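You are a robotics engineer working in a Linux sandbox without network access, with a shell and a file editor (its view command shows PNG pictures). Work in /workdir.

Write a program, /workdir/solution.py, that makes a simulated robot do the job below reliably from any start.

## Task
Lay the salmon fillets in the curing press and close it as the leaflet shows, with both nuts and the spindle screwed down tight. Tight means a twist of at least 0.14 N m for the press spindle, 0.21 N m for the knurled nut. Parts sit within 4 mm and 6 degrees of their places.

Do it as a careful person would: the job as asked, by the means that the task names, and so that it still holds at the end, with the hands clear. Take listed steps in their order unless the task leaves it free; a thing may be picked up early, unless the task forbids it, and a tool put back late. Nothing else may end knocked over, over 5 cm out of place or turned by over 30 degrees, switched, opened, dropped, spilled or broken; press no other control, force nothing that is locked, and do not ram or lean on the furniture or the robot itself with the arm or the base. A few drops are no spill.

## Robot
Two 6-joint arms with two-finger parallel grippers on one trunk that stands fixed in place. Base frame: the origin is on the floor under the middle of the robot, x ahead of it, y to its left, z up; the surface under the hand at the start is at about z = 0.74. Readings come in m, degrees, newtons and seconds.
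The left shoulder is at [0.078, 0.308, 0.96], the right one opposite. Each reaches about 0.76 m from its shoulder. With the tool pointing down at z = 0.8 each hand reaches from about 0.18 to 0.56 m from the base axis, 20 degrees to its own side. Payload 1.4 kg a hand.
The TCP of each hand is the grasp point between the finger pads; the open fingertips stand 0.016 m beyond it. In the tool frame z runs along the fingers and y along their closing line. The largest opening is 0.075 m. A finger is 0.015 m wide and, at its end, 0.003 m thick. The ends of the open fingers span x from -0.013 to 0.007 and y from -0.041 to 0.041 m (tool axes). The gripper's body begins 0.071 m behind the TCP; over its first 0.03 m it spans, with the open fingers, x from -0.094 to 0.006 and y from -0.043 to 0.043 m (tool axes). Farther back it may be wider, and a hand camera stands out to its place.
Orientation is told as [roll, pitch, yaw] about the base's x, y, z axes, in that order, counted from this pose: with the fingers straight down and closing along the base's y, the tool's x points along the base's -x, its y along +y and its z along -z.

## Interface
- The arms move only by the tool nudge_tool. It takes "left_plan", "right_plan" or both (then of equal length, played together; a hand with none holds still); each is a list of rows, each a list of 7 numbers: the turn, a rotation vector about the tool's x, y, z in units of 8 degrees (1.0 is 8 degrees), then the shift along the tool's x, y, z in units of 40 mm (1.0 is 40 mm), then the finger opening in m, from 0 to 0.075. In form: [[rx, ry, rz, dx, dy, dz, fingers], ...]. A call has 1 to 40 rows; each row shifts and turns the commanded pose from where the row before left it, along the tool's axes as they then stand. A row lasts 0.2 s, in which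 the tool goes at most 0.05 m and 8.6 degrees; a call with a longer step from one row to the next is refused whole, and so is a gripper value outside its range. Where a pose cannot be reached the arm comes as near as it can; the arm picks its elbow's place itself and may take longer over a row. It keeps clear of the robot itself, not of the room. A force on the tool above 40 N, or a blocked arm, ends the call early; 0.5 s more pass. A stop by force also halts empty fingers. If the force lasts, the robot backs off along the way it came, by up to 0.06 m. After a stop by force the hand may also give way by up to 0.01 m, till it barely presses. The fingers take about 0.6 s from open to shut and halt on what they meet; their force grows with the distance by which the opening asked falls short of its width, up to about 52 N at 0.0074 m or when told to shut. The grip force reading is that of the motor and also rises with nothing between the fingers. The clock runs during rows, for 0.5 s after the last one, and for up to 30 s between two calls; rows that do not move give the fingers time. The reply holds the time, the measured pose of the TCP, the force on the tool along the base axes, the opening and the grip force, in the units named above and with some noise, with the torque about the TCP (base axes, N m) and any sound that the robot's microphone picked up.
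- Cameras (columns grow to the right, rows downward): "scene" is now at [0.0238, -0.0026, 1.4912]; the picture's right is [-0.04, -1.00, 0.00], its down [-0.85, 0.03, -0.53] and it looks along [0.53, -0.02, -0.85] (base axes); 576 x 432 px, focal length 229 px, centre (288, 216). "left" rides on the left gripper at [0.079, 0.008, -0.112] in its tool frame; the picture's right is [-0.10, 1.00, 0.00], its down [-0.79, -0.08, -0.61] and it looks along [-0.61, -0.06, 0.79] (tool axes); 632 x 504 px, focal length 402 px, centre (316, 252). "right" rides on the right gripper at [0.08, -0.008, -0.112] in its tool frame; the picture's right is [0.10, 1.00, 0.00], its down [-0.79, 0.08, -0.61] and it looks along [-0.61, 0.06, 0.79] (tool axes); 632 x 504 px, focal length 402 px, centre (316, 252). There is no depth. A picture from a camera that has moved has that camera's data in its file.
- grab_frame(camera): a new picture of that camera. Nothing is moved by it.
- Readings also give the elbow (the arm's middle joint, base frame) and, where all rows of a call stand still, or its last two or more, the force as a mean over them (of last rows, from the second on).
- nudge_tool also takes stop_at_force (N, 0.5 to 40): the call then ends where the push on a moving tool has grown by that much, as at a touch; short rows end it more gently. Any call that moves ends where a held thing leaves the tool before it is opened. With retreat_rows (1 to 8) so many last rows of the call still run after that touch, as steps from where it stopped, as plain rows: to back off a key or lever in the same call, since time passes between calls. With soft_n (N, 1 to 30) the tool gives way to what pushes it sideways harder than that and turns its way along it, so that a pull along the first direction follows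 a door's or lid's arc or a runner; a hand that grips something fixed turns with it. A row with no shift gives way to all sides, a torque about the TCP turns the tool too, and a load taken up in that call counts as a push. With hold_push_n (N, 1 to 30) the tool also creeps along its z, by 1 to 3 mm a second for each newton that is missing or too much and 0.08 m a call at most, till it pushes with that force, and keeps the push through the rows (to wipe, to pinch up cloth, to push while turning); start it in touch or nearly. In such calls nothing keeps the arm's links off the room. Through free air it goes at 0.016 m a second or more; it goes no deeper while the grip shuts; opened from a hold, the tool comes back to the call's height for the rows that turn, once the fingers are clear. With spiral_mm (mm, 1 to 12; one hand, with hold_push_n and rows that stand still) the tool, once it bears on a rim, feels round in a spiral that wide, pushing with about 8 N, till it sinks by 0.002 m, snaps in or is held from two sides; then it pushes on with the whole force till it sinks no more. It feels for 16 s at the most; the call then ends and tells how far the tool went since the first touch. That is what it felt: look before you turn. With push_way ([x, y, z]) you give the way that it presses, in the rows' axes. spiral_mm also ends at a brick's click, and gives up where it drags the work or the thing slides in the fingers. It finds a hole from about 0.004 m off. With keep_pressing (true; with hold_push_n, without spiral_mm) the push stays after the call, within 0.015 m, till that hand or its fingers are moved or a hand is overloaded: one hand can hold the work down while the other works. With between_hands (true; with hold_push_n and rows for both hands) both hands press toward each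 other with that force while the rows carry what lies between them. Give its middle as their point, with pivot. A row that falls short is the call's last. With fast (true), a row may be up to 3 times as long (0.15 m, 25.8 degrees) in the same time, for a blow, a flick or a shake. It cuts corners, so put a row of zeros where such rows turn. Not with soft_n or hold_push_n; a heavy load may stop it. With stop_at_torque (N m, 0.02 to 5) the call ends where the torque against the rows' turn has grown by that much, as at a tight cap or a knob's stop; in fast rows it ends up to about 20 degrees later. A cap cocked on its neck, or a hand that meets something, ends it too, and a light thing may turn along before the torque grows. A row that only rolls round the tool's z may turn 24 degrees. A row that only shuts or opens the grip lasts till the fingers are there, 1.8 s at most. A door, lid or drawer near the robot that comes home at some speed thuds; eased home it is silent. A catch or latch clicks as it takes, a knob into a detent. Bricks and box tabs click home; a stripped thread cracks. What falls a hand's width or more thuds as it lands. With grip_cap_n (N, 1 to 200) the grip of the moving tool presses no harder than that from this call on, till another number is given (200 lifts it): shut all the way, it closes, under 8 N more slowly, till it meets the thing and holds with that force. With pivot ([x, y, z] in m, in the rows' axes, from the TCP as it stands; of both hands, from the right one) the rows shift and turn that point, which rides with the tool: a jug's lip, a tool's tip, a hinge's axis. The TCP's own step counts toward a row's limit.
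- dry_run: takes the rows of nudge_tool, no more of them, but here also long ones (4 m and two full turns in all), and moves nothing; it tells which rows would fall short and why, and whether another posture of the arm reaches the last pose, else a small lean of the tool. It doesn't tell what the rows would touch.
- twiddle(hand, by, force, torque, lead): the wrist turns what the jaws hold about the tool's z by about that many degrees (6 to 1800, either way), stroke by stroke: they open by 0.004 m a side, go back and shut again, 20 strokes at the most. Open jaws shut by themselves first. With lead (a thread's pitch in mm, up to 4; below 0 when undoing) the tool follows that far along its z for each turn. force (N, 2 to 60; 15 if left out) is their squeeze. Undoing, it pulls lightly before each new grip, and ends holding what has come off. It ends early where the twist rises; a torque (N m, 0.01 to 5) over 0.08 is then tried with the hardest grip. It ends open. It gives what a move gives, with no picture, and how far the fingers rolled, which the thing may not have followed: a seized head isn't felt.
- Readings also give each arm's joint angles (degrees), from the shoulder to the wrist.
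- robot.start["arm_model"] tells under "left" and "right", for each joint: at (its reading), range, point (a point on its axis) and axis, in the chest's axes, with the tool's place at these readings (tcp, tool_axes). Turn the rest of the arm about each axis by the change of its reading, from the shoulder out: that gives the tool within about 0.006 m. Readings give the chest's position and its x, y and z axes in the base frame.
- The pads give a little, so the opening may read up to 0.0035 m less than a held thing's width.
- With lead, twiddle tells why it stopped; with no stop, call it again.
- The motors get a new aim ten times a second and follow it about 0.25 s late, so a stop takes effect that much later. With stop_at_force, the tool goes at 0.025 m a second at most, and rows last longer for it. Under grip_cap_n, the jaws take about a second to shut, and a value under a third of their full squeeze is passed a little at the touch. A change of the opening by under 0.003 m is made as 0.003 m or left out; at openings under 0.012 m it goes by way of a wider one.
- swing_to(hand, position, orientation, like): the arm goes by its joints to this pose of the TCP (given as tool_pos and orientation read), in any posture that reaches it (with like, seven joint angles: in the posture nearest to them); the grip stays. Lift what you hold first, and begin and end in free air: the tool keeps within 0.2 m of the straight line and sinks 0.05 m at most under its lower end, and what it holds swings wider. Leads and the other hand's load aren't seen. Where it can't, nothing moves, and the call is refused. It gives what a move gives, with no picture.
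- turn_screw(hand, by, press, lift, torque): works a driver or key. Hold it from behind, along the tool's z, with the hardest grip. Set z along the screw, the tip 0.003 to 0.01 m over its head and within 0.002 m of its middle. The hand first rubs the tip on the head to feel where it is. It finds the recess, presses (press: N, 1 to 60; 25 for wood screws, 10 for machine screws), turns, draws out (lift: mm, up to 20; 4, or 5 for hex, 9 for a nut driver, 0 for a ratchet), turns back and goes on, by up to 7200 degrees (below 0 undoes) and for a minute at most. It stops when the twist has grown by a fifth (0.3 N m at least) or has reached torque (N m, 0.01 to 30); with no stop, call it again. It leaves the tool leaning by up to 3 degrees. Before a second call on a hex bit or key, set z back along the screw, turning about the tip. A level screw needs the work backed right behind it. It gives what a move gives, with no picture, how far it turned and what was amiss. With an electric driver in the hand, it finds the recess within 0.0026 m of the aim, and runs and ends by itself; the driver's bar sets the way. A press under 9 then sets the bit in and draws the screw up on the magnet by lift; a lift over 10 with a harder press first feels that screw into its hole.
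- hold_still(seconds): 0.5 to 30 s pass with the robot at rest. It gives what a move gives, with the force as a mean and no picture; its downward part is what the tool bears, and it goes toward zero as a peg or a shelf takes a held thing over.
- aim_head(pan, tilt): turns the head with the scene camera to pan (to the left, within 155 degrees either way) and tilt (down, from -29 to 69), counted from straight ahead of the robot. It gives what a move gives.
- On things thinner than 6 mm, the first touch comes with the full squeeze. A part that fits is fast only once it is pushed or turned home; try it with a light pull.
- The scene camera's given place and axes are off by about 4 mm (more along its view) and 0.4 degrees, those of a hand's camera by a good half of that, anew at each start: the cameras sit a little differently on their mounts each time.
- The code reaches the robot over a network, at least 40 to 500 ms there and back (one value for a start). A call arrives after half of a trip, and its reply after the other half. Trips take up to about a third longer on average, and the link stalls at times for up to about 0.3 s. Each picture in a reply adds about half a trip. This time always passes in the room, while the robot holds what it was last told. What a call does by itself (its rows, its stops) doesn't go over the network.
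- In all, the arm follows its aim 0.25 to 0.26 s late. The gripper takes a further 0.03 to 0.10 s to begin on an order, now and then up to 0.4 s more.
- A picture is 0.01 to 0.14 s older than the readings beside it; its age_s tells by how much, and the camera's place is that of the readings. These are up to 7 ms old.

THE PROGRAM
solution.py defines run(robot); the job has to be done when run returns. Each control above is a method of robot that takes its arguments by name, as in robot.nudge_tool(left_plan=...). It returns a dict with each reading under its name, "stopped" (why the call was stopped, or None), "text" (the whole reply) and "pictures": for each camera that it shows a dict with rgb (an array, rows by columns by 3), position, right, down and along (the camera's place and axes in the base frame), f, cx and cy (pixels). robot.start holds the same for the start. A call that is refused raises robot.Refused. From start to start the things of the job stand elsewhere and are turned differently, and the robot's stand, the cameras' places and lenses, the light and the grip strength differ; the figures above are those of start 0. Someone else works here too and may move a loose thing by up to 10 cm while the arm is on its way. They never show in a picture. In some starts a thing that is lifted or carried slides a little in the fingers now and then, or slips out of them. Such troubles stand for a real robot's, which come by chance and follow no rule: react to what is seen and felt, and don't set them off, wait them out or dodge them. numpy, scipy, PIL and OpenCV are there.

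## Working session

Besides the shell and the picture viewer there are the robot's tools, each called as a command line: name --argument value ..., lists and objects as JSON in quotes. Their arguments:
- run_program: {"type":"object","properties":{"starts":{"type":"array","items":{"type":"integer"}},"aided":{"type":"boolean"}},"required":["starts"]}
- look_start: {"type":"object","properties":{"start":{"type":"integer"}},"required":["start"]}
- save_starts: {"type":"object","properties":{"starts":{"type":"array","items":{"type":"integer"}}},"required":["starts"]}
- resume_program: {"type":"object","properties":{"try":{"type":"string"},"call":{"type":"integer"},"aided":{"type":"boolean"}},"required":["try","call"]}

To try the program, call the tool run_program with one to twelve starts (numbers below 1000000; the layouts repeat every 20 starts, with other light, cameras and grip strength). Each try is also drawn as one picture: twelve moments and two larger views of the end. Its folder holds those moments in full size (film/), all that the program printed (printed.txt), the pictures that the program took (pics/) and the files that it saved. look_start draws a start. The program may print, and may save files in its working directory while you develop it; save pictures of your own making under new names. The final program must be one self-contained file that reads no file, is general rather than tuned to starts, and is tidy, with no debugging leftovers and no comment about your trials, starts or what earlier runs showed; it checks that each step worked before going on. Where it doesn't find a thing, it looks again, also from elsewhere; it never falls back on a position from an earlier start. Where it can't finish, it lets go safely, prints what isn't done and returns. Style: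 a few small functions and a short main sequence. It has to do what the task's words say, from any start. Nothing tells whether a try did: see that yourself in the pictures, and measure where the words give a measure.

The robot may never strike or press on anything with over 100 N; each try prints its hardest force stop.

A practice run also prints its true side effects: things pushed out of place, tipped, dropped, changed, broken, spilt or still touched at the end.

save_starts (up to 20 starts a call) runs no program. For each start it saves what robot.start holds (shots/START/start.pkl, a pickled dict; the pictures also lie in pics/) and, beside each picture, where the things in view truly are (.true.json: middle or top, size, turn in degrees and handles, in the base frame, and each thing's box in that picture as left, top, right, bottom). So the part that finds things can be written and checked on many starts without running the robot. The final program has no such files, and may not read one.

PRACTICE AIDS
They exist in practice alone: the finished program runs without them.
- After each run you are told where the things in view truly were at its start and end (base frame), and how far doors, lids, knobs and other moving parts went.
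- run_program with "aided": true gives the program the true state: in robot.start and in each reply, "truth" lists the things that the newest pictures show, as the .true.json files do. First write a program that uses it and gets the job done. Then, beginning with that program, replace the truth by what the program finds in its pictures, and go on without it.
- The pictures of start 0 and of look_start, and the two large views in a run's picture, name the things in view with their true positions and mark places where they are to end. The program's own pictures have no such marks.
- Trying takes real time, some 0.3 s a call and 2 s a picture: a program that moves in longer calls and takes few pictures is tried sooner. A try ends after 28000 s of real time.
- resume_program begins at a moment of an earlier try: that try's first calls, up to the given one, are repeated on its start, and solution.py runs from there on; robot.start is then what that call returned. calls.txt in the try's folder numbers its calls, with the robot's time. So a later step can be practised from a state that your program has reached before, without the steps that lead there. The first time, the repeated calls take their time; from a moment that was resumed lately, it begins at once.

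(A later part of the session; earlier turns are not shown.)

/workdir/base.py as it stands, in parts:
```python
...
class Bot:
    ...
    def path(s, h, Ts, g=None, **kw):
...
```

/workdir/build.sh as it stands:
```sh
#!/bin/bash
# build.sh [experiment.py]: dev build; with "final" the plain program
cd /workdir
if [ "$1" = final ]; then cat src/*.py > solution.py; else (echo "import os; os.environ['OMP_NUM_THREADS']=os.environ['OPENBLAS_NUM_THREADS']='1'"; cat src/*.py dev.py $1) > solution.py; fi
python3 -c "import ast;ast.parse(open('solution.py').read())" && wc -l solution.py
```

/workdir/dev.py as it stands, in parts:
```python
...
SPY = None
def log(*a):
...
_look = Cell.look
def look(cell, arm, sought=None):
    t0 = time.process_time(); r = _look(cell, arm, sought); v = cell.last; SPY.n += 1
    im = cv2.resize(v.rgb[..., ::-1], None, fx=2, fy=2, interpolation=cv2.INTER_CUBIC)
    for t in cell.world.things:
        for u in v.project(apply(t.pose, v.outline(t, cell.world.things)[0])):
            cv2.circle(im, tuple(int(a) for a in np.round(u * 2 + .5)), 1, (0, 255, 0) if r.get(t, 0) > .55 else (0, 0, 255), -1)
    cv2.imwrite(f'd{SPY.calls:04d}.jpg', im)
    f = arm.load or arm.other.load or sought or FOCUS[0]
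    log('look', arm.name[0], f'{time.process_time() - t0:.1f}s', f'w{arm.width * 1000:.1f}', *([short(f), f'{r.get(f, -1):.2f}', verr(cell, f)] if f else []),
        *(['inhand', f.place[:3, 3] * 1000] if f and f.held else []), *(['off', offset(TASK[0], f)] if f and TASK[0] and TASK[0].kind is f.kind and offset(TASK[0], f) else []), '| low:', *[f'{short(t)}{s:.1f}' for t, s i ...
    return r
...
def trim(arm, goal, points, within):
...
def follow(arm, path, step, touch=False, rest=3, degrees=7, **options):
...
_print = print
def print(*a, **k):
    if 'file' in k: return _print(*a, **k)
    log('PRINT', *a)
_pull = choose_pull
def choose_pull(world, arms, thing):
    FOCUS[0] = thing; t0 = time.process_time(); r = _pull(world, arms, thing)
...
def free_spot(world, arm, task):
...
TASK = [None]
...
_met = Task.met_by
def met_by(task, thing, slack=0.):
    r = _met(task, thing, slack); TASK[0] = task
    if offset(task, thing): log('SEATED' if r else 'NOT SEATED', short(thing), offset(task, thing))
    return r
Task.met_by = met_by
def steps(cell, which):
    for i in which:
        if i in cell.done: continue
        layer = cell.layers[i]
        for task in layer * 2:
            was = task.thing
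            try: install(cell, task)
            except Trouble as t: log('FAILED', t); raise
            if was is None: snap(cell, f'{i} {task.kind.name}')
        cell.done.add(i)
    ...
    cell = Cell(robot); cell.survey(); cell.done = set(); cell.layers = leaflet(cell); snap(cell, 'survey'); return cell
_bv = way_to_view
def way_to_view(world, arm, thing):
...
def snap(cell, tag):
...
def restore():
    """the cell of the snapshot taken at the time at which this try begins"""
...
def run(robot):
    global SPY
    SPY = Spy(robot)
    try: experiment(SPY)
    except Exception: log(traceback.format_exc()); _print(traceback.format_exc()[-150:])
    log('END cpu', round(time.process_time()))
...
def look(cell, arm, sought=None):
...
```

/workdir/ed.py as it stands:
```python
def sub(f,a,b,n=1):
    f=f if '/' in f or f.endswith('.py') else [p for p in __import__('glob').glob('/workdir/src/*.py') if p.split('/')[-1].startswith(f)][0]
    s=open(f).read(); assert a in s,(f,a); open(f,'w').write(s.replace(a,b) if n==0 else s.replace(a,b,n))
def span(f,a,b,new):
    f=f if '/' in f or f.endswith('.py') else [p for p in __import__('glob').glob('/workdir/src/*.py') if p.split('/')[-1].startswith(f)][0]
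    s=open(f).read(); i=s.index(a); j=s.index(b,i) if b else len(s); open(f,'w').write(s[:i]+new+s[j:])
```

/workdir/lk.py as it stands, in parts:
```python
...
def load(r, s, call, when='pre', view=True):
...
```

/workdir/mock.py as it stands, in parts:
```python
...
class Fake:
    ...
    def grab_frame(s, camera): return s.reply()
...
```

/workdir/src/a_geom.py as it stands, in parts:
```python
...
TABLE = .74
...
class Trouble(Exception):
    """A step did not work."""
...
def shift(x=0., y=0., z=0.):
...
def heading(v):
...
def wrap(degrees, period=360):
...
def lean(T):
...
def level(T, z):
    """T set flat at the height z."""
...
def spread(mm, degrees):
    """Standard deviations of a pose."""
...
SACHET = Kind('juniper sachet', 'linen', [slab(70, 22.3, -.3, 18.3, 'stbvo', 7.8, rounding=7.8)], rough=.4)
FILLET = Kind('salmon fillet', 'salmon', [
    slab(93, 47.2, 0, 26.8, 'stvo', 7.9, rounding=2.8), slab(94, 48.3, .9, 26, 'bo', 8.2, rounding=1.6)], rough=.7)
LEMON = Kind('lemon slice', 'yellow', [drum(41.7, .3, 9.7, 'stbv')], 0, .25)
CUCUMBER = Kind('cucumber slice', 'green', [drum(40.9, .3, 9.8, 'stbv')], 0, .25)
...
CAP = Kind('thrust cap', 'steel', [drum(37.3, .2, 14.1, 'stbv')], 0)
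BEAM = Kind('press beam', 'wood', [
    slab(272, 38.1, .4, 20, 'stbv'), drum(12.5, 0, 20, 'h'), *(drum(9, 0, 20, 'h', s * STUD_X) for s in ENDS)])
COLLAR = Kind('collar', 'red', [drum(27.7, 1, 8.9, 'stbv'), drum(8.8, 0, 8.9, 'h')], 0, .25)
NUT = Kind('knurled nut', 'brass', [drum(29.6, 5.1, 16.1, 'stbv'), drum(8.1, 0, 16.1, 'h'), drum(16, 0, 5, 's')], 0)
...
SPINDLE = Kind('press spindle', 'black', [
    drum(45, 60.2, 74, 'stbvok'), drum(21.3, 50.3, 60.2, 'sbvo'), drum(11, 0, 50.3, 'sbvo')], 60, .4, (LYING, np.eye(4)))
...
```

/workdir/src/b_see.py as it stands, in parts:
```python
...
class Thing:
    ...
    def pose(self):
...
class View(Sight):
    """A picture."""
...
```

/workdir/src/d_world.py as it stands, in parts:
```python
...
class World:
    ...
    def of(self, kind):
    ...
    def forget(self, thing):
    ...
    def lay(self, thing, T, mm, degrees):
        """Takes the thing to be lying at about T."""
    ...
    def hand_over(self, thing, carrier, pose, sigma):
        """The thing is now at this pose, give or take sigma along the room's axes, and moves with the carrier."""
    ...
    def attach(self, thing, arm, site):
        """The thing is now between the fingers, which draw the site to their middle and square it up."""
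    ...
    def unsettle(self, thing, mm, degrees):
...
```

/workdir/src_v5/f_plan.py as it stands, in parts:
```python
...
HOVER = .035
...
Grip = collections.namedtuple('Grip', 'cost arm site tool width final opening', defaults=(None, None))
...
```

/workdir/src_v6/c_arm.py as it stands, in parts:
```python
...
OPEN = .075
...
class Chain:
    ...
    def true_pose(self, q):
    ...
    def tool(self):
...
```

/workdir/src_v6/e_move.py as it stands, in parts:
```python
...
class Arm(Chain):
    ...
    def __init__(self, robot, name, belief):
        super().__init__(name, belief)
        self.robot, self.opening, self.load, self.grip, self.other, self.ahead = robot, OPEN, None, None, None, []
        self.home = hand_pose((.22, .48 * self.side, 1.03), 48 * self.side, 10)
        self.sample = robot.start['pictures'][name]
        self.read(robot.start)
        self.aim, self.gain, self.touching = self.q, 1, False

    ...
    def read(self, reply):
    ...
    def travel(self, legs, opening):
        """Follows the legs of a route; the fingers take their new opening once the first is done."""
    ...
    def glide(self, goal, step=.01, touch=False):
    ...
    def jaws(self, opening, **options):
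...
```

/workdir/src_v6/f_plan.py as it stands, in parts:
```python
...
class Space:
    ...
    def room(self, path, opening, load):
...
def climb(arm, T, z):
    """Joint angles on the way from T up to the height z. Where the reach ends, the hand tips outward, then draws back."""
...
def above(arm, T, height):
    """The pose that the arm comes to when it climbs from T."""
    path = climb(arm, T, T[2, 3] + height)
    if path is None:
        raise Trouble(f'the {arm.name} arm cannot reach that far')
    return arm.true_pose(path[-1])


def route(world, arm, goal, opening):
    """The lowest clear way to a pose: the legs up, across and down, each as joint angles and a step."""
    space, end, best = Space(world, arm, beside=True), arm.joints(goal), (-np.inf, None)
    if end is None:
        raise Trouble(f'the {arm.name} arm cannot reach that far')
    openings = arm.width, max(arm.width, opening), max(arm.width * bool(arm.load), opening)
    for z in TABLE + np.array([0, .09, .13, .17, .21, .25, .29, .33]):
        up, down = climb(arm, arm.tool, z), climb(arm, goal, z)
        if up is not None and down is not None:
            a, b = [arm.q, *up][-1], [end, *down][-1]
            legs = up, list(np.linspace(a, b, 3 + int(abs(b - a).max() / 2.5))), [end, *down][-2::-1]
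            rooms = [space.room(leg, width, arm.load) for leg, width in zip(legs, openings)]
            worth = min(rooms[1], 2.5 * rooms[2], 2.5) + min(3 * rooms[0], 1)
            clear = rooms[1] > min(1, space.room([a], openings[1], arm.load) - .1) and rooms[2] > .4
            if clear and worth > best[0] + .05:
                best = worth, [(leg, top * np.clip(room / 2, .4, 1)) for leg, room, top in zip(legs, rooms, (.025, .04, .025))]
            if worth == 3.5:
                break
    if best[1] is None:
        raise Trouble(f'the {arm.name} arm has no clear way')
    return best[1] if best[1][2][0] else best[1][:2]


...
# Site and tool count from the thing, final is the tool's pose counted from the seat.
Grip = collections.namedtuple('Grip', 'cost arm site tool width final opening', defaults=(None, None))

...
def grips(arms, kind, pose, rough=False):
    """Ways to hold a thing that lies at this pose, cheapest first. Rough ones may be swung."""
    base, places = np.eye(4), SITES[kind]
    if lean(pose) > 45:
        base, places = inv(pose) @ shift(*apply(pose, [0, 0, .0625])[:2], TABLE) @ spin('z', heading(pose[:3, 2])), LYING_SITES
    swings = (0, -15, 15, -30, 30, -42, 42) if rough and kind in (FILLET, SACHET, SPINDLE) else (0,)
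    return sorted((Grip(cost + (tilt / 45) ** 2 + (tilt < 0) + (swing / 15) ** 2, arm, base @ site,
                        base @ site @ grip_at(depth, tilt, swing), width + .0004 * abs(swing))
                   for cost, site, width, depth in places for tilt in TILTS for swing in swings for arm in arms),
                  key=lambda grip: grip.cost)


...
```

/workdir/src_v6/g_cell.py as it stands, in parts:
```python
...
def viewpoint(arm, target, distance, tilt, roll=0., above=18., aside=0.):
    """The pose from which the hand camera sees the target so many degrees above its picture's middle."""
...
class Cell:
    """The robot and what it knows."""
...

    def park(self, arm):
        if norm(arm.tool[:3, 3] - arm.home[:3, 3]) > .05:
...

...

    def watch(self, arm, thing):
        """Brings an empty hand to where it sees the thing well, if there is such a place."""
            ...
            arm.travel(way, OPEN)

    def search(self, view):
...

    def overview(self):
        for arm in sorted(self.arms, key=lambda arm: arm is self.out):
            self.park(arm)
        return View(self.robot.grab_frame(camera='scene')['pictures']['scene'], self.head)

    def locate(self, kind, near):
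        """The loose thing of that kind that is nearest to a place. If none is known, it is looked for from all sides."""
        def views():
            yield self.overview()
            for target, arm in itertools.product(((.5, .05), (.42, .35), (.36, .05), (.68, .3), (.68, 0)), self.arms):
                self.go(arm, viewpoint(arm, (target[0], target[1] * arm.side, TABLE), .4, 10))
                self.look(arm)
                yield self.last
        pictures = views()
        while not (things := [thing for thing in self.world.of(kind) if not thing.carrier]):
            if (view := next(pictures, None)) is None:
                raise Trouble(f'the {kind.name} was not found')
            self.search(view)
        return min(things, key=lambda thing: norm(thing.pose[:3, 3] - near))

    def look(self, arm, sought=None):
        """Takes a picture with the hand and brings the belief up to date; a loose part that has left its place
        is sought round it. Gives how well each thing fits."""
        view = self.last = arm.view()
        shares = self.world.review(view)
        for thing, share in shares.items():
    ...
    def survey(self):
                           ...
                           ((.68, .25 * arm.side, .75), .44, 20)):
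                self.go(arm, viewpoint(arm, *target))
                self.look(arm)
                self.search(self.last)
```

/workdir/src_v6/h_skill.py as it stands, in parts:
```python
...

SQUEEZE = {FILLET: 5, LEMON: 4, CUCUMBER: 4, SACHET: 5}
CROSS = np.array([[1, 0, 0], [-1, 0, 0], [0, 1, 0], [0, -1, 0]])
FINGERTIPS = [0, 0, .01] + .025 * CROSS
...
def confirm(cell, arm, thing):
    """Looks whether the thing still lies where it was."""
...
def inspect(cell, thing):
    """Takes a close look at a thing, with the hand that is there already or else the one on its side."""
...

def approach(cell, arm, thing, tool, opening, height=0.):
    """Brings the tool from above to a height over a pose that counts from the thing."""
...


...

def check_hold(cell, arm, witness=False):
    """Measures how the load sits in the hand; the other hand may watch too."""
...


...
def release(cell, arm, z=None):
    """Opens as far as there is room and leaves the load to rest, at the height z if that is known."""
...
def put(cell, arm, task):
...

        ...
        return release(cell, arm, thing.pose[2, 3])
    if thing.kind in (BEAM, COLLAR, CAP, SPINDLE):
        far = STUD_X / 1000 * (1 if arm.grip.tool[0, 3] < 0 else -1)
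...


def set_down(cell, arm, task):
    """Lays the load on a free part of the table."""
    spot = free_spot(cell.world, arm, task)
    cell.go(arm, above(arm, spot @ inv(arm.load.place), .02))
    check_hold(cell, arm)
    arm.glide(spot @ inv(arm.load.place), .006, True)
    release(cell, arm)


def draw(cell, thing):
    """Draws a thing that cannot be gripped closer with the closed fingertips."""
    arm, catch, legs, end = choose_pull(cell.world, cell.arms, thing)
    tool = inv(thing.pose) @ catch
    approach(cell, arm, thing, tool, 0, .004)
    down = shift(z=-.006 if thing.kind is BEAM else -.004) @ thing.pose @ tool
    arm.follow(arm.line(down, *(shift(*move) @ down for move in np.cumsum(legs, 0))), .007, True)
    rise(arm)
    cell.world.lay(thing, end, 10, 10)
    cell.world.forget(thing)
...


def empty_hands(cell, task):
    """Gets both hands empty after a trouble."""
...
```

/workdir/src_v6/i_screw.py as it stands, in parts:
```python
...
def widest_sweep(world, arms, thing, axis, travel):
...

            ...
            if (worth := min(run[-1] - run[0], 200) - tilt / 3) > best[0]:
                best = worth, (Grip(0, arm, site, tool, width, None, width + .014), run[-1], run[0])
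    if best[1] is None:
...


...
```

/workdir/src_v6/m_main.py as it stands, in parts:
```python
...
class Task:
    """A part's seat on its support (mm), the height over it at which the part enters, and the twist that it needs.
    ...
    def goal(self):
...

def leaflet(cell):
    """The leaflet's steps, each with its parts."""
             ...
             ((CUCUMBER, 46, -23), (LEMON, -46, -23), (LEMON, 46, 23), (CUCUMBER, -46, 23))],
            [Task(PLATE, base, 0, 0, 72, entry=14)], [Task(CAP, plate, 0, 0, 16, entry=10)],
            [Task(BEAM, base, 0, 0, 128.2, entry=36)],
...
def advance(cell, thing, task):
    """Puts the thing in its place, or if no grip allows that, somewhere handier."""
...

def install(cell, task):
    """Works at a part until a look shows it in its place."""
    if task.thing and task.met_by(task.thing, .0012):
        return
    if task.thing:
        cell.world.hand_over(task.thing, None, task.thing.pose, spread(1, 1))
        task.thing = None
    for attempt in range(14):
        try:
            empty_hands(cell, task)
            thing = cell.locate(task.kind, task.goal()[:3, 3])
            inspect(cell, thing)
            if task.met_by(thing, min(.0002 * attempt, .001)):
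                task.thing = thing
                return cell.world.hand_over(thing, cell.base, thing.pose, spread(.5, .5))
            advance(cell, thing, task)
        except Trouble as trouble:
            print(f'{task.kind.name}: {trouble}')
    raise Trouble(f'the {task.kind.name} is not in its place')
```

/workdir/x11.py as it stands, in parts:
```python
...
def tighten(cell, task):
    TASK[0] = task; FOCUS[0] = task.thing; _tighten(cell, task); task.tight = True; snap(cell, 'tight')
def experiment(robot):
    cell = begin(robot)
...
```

```bash
cd /workdir && python3 - <<'E'
from ed import *
# routes
sub('f_','''    return arm.true_pose(path[-1])


def route''','''    return arm.true_pose(path[-1]) if path else T


def route''')
span('f_',"    for z in TABLE + np.array([0, .09","    if best[1] is None:\n        raise Trouble(f'the {arm.name} arm has no clear way')",'''    up, down = [], []
    for z in TABLE + np.array([0, .09, .13, .17, .21, .25, .29, .33]):
        up, down = climb(arm, arm.tool, z) or up, climb(arm, goal, z) or down
        a, b = [arm.q, *up][-1], [end, *down][-1]
        legs = up, list(np.linspace(a, b, 3 + int(abs(b - a).max() / 2.5))), [end, *down][-2::-1]
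        rooms = [space.room(leg, width, arm.load) for leg, width in zip(legs, openings)]
        worth = min(rooms[1], 2.5 * rooms[2], 2.5) + min(3 * rooms[0], 1)
        least = min(margin, space.room([a], openings[1], arm.load) - .1) if up or z > TABLE + .3 else margin
        if rooms[1] > least and rooms[2] > .4 * margin and worth > best[0] + .05:
            best = worth, [(leg, top * np.clip(room / 2, .4, 1)) for leg, room, top in zip(legs, rooms, (.025, .04, .025))]
        if worth == 3.5:
            break
''')
sub('f_',"def route(world, arm, goal, opening):","def route(world, arm, goal, opening, margin=1.):")
sub('f_',"'cost arm site tool width final opening'","'cost arm site tool width depth final opening'")
sub('f_',"width + .0004 * abs(swing))","width + .0004 * abs(swing), depth)")
sub('i_',"Grip(0, arm, site, tool, width, None, width + .014)","Grip(0, arm, site, tool, width, depth, None, width + .014)")
# cell
span('g_',"    def park(self, arm):","    def watch(",'''    def move(self, arm, goal, opening):
        """Takes an arm to a pose; where no way has room to spare, a close one does."""
        try:
            legs = route(self.world, arm, goal, opening)
        except Trouble:
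            legs = route(self.world, arm, goal, opening, .2)
        arm.travel(legs, opening)

    def park(self, arm):
        if norm(arm.tool[:3, 3] - arm.home[:3, 3]) > .05:
            self.move(arm, arm.home, arm.opening)

    def clear(self):
        for arm in sorted(self.arms, key=lambda arm: arm is self.out):
            self.park(arm)

    def go(self, arm, goal, opening=OPEN):
        """Brings one arm to a pose, with the other out of its way. A hand with a load stays shut."""
        self.park(arm.other)
        self.out = arm
        self.move(arm, goal, arm.opening if arm.load else opening)

''')
span('g_',"    def overview(self):","    def look(",'''    def overview(self):
        self.clear()
        return View(self.robot.grab_frame(camera='scene')['pictures']['scene'], self.head)

    def scan(self, arm, *view):
        """Searches from a viewpoint, if the arm can get there."""
        with contextlib.suppress(Trouble):
            self.go(arm, viewpoint(arm, *view))
            self.look(arm)
            self.search(self.last)

    def locate(self, kind, near):
        """The loose thing of that kind that is nearest to a place. If none is known, it is looked for from all sides."""
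        def loose():
            return [thing for thing in self.world.of(kind) if not thing.carrier]
        if not loose():
            self.search(self.overview())
        for (x, y), arm in itertools.product(((.5, .05), (.42, .35), (.36, .05), (.68, .3), (.68, 0)), self.arms):
            if not loose():
                self.scan(arm, (x, y * arm.side, TABLE), .4, 10)
        if not loose():
            raise Trouble(f'the {kind.name} was not found')
        return min(loose(), key=lambda thing: norm(thing.pose[:3, 3] - near))

''')
sub('g_','''                self.go(arm, viewpoint(arm, *target))
                self.look(arm)
                self.search(self.last)''','''                self.scan(arm, *target)''')
# skills
sub('h_',"SQUEEZE = {FILLET: 5, LEMON: 4, CUCUMBER: 4, SACHET: 5}\n",'''# Soft parts are squeezed no harder (N) and no narrower than this. Fitted parts go on or into another with little play.
SOFT = {FILLET: (5, .045), LEMON: (4, .0387), CUCUMBER: (4, .039), SACHET: (5, 0)}
FITTED = (CAP, BEAM, COLLAR, NUT, SPINDLE)
''')
span('h_',"def approach(","def check_hold(",'''def approach(cell, arm, thing, tool, opening, stops=(0,)):
    """Brings the tool down to a pose that counts from the thing, with a look and a trim at some heights over it."""
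    cell.go(arm, above(arm, thing.pose @ tool, HOVER), opening)
    confirm(cell, arm, thing)
    arm.trim(above(arm, thing.pose @ tool, HOVER), FINGERTIPS, .0022)
    for height in stops:
        arm.glide(above(arm, thing.pose @ tool, height), .008)
        confirm(cell, arm, thing)
        arm.trim(above(arm, thing.pose @ tool, height), FINGERTIPS, .0015)


def rise(arm, height=HOVER):
    arm.follow(climb(arm, arm.tool, arm.tool[2, 3] + height) or [arm.q], .01)


def take(cell, thing, grip):
    arm, (squeeze, shut) = grip.arm, SOFT.get(thing.kind, (200, 0))
    narrow = grip.opening < grip.width + .01
    approach(cell, arm, thing, grip.tool, grip.opening, (grip.depth + .005, 0) if narrow else (0,))
    arm.jaws(shut, grip_cap_n=squeeze)
    cell.world.attach(thing, arm, grip.site)
    arm.load, arm.grip, arm.origin = thing, grip, arm.tool
    rise(arm, HOVER + .015 * (thing.kind is SPINDLE))
    check_hold(cell, arm)


''')
sub('h_',"    if thing.kind in (BEAM, COLLAR, CAP, SPINDLE):","    if thing.kind in FITTED:")
span('h_',"def set_down(","def draw(",'''def set_down(cell, arm, task):
    """Lays the load on a free part of the table, or failing that back where it was taken."""
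    thing = arm.load
    try:
        spot = free_spot(cell.world, arm, task)
        cell.go(arm, above(arm, spot @ inv(thing.place), .02))
        cell.world.unsettle(thing, .3, 1.5)
        cell.look(arm)
        arm.glide(spot @ inv(thing.place), .006, True)
    except Trouble:
        if not still_held(cell, arm):
            raise
        cell.go(arm, above(arm, arm.origin, HOVER))
        arm.glide(shift(z=.002) @ arm.origin, .006, True)
    release(cell, arm)


''')
sub('h_',"approach(cell, arm, thing, tool, 0, .004)","approach(cell, arm, thing, tool, 0, (.004,))")
span('h_',"def empty_hands(",None,'''def still_held(cell, arm):
    """Whether the load is there after a trouble. If it doesn't show, the fingers feel for it; a lost one is forgotten."""
    thing = arm.load
    if cell.look(arm).get(thing, 0) < .6:
        arm.jaws(0)
    if not arm.holding:
        arm.load = None
        cell.world.lay(thing, level(thing.pose, TABLE), 10, 10)
        cell.world.forget(thing)
    return arm.holding


def empty_hands(cell, task):
    """Gets both hands empty after a trouble. A load that has reached its place stays there."""
    for arm in cell.arms:
        if arm.load and still_held(cell, arm):
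            if task.met_by(arm.load):
                release(cell, arm, arm.load.pose[2, 3])
            else:
                set_down(cell, arm, task)
''')
sub('e_',"        self.robot, self.opening, self.load, self.grip, self.other, self.ahead = robot, OPEN, None, None, None, []\n",
"        self.robot, self.opening, self.other, self.ahead = robot, OPEN, None, []\n        self.load = self.grip = self.origin = None\n")
# main
span('m_',"    def met_by(","def leaflet(",'''    def met_by(self, thing, within=.003):
        """Whether the thing is in this place. A fitted part is when it has come down."""
        off = inv(self.goal()) @ thing.pose
        height = max(off[2, 3], 0) if self.torque else abs(off[2, 3])
        turn = wrap(heading(off[:3, 0]), 180) * (self.kind.period == 180)
        return norm(off[:2, 3]) < within * (1 + (self.kind in FITTED)) and height < within and abs(turn) < 4.5 and lean(off) < 5


''')
sub('m_',"Task(CAP, plate, 0, 0, 16, entry=10)","Task(CAP, plate, 0, 0, 17.5, entry=8.5)")
span('m_',"def install(",None,'''def install(cell, task):
    """Works at a part until a look shows it in its place."""
    if task.thing and task.met_by(task.thing, .0038):
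        return
    thing, task.thing = task.thing, None
    if thing:
        cell.world.hand_over(thing, None, thing.pose, spread(1, 1))
    for _ in range(16):
        try:
            empty_hands(cell, task)
            thing = cell.locate(task.kind, task.goal()[:3, 3])
            inspect(cell, thing)
            if task.met_by(thing, .003 if len(task.tried) < 3 else .0036):
                task.thing = thing
                return cell.world.hand_over(thing, cell.base, thing.pose, spread(.5, .5))
            advance(cell, thing, task)
        except Trouble as trouble:
            print(f'{task.kind.name}: {trouble}')
    empty_hands(cell, task)
    raise Trouble(f'the {task.kind.name} is not in its place')


def fasten(cell, task):
    """Works at a screw until it is tight."""
    for _ in range(4):
        install(cell, task)
        try:
            return tighten(cell, task)
        except Trouble as trouble:
            print(f'{task.kind.name}: {trouble}')
    raise Trouble(f'the {task.kind.name} is not tight')


def run(robot):
    cell = Cell(robot)
    steps = leaflet(cell)
    try:
        cell.survey()
        while steps:
            # Twice round, as a part may nudge its neighbour.
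            for task in steps[0] * 2:
                install(cell, task)
            for task in steps[0]:
                if task.torque:
                    fasten(cell, task)
            steps.pop(0)
        print('The press is packed and screwed down.')
    except Trouble as trouble:
        print(f'Stopped, as {trouble}. Not done:', ', '.join(task.kind.name for step in steps for task in step))
    with contextlib.suppress(Trouble):
        cell.clear()
''')
# dev harness
s=open('dev.py').read()
i=s.index('def steps(cell, which)'); j=s.index('_bv = way_to_view')
s=s[:i]+'''_install = install
def install(cell, task):
    was = task.thing; TASK[0] = task; _install(cell, task)
    if was is None: snap(cell, f'{10 - len(cell.layers)} {task.kind.name}')
_init, _survey, _leaflet, _run = Cell.__init__, Cell.survey, leaflet, run
def init(cell, robot): cell.__dict__.update(restore().__dict__) if SPY.time > 5 else _init(cell, robot)
def survey(cell):
    if SPY.time < 5: _survey(cell); snap(cell, 'survey')
def leaflet(cell):
    if SPY.time < 5: cell.layers = _leaflet(cell)
    cell.layers[:] = [l for l in cell.layers if not all(getattr(t, 'tight', 0) for t in l)]
    return cell.layers
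Cell.__init__, Cell.survey = init, survey
'''+s[j:]
s=s.replace("def met_by(task, thing, slack=0.):\n    r = _met(task, thing, slack)","def met_by(task, thing, *a):\n    r = _met(task, thing, *a)")
s=s.replace("    try: experiment(SPY)\n","    try: _run(SPY)\n").replace("    log('PRINT', *a)\n","    log('PRINT', *a)\n    if a[0].startswith(('Stopped', 'The press')): _print(*a)\n")
x=open('x11.py').read(); s+=x[:x.index('def experiment')]
open('dev.py','w').write(s); open('x0.py','w').write('')
E
./build.sh x0.py && time python3 mock.py 2 2 && grep -a -E "SNAP|PRINT|Error|END" /tmp/mock_start2/log.txt | cut -c1-130 | tail -32
```

```text
2058 solution.py
Stopped, as the knurled nut is not tight. Not done: knurled nut, knurled nut, press spindle
[ 30   35.8] SNAP 0 curing dish
[ 64   75.8] SNAP 1 drain rack
[ 96  118.2] SNAP 2 salmon fillet
[129  161.4] SNAP 2 salmon fillet
[158  200.8] SNAP 2 juniper sachet
[189  240.6] SNAP 3 cucumber slice
[221  278.8] SNAP 3 lemon slice
[252  316.0] SNAP 3 lemon slice
[284  354.8] SNAP 3 cucumber slice
[316  392.8] SNAP 4 press plate
[352  433.2] SNAP 5 thrust cap
[407  503.2] SNAP 6 press beam
[440  547.8] SNAP 7 collar
[473  586.6] SNAP 7 collar
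[507  632.8] SNAP 8 knurled nut
[542  678.6] SNAP 8 knurled nut
[704 1164.8] PRINT knurled nut: the knurled nut does not get tight
[866 1642.6] PRINT knurled nut: the knurled nut does not get tight
[1028 2120.4] PRINT knurled nut: the knurled nut does not get tight
[1190 2598.2] PRINT knurled nut: the knurled nut does not get tight
[1190 2598.2] PRINT Stopped, as the knurled nut is not tight. Not done: knurled nut, knurled nut, press spindle
[1192 2605.4] END cpu 160
real	2m42.784s
user	2m39.461s
sys	0m0.727s
```

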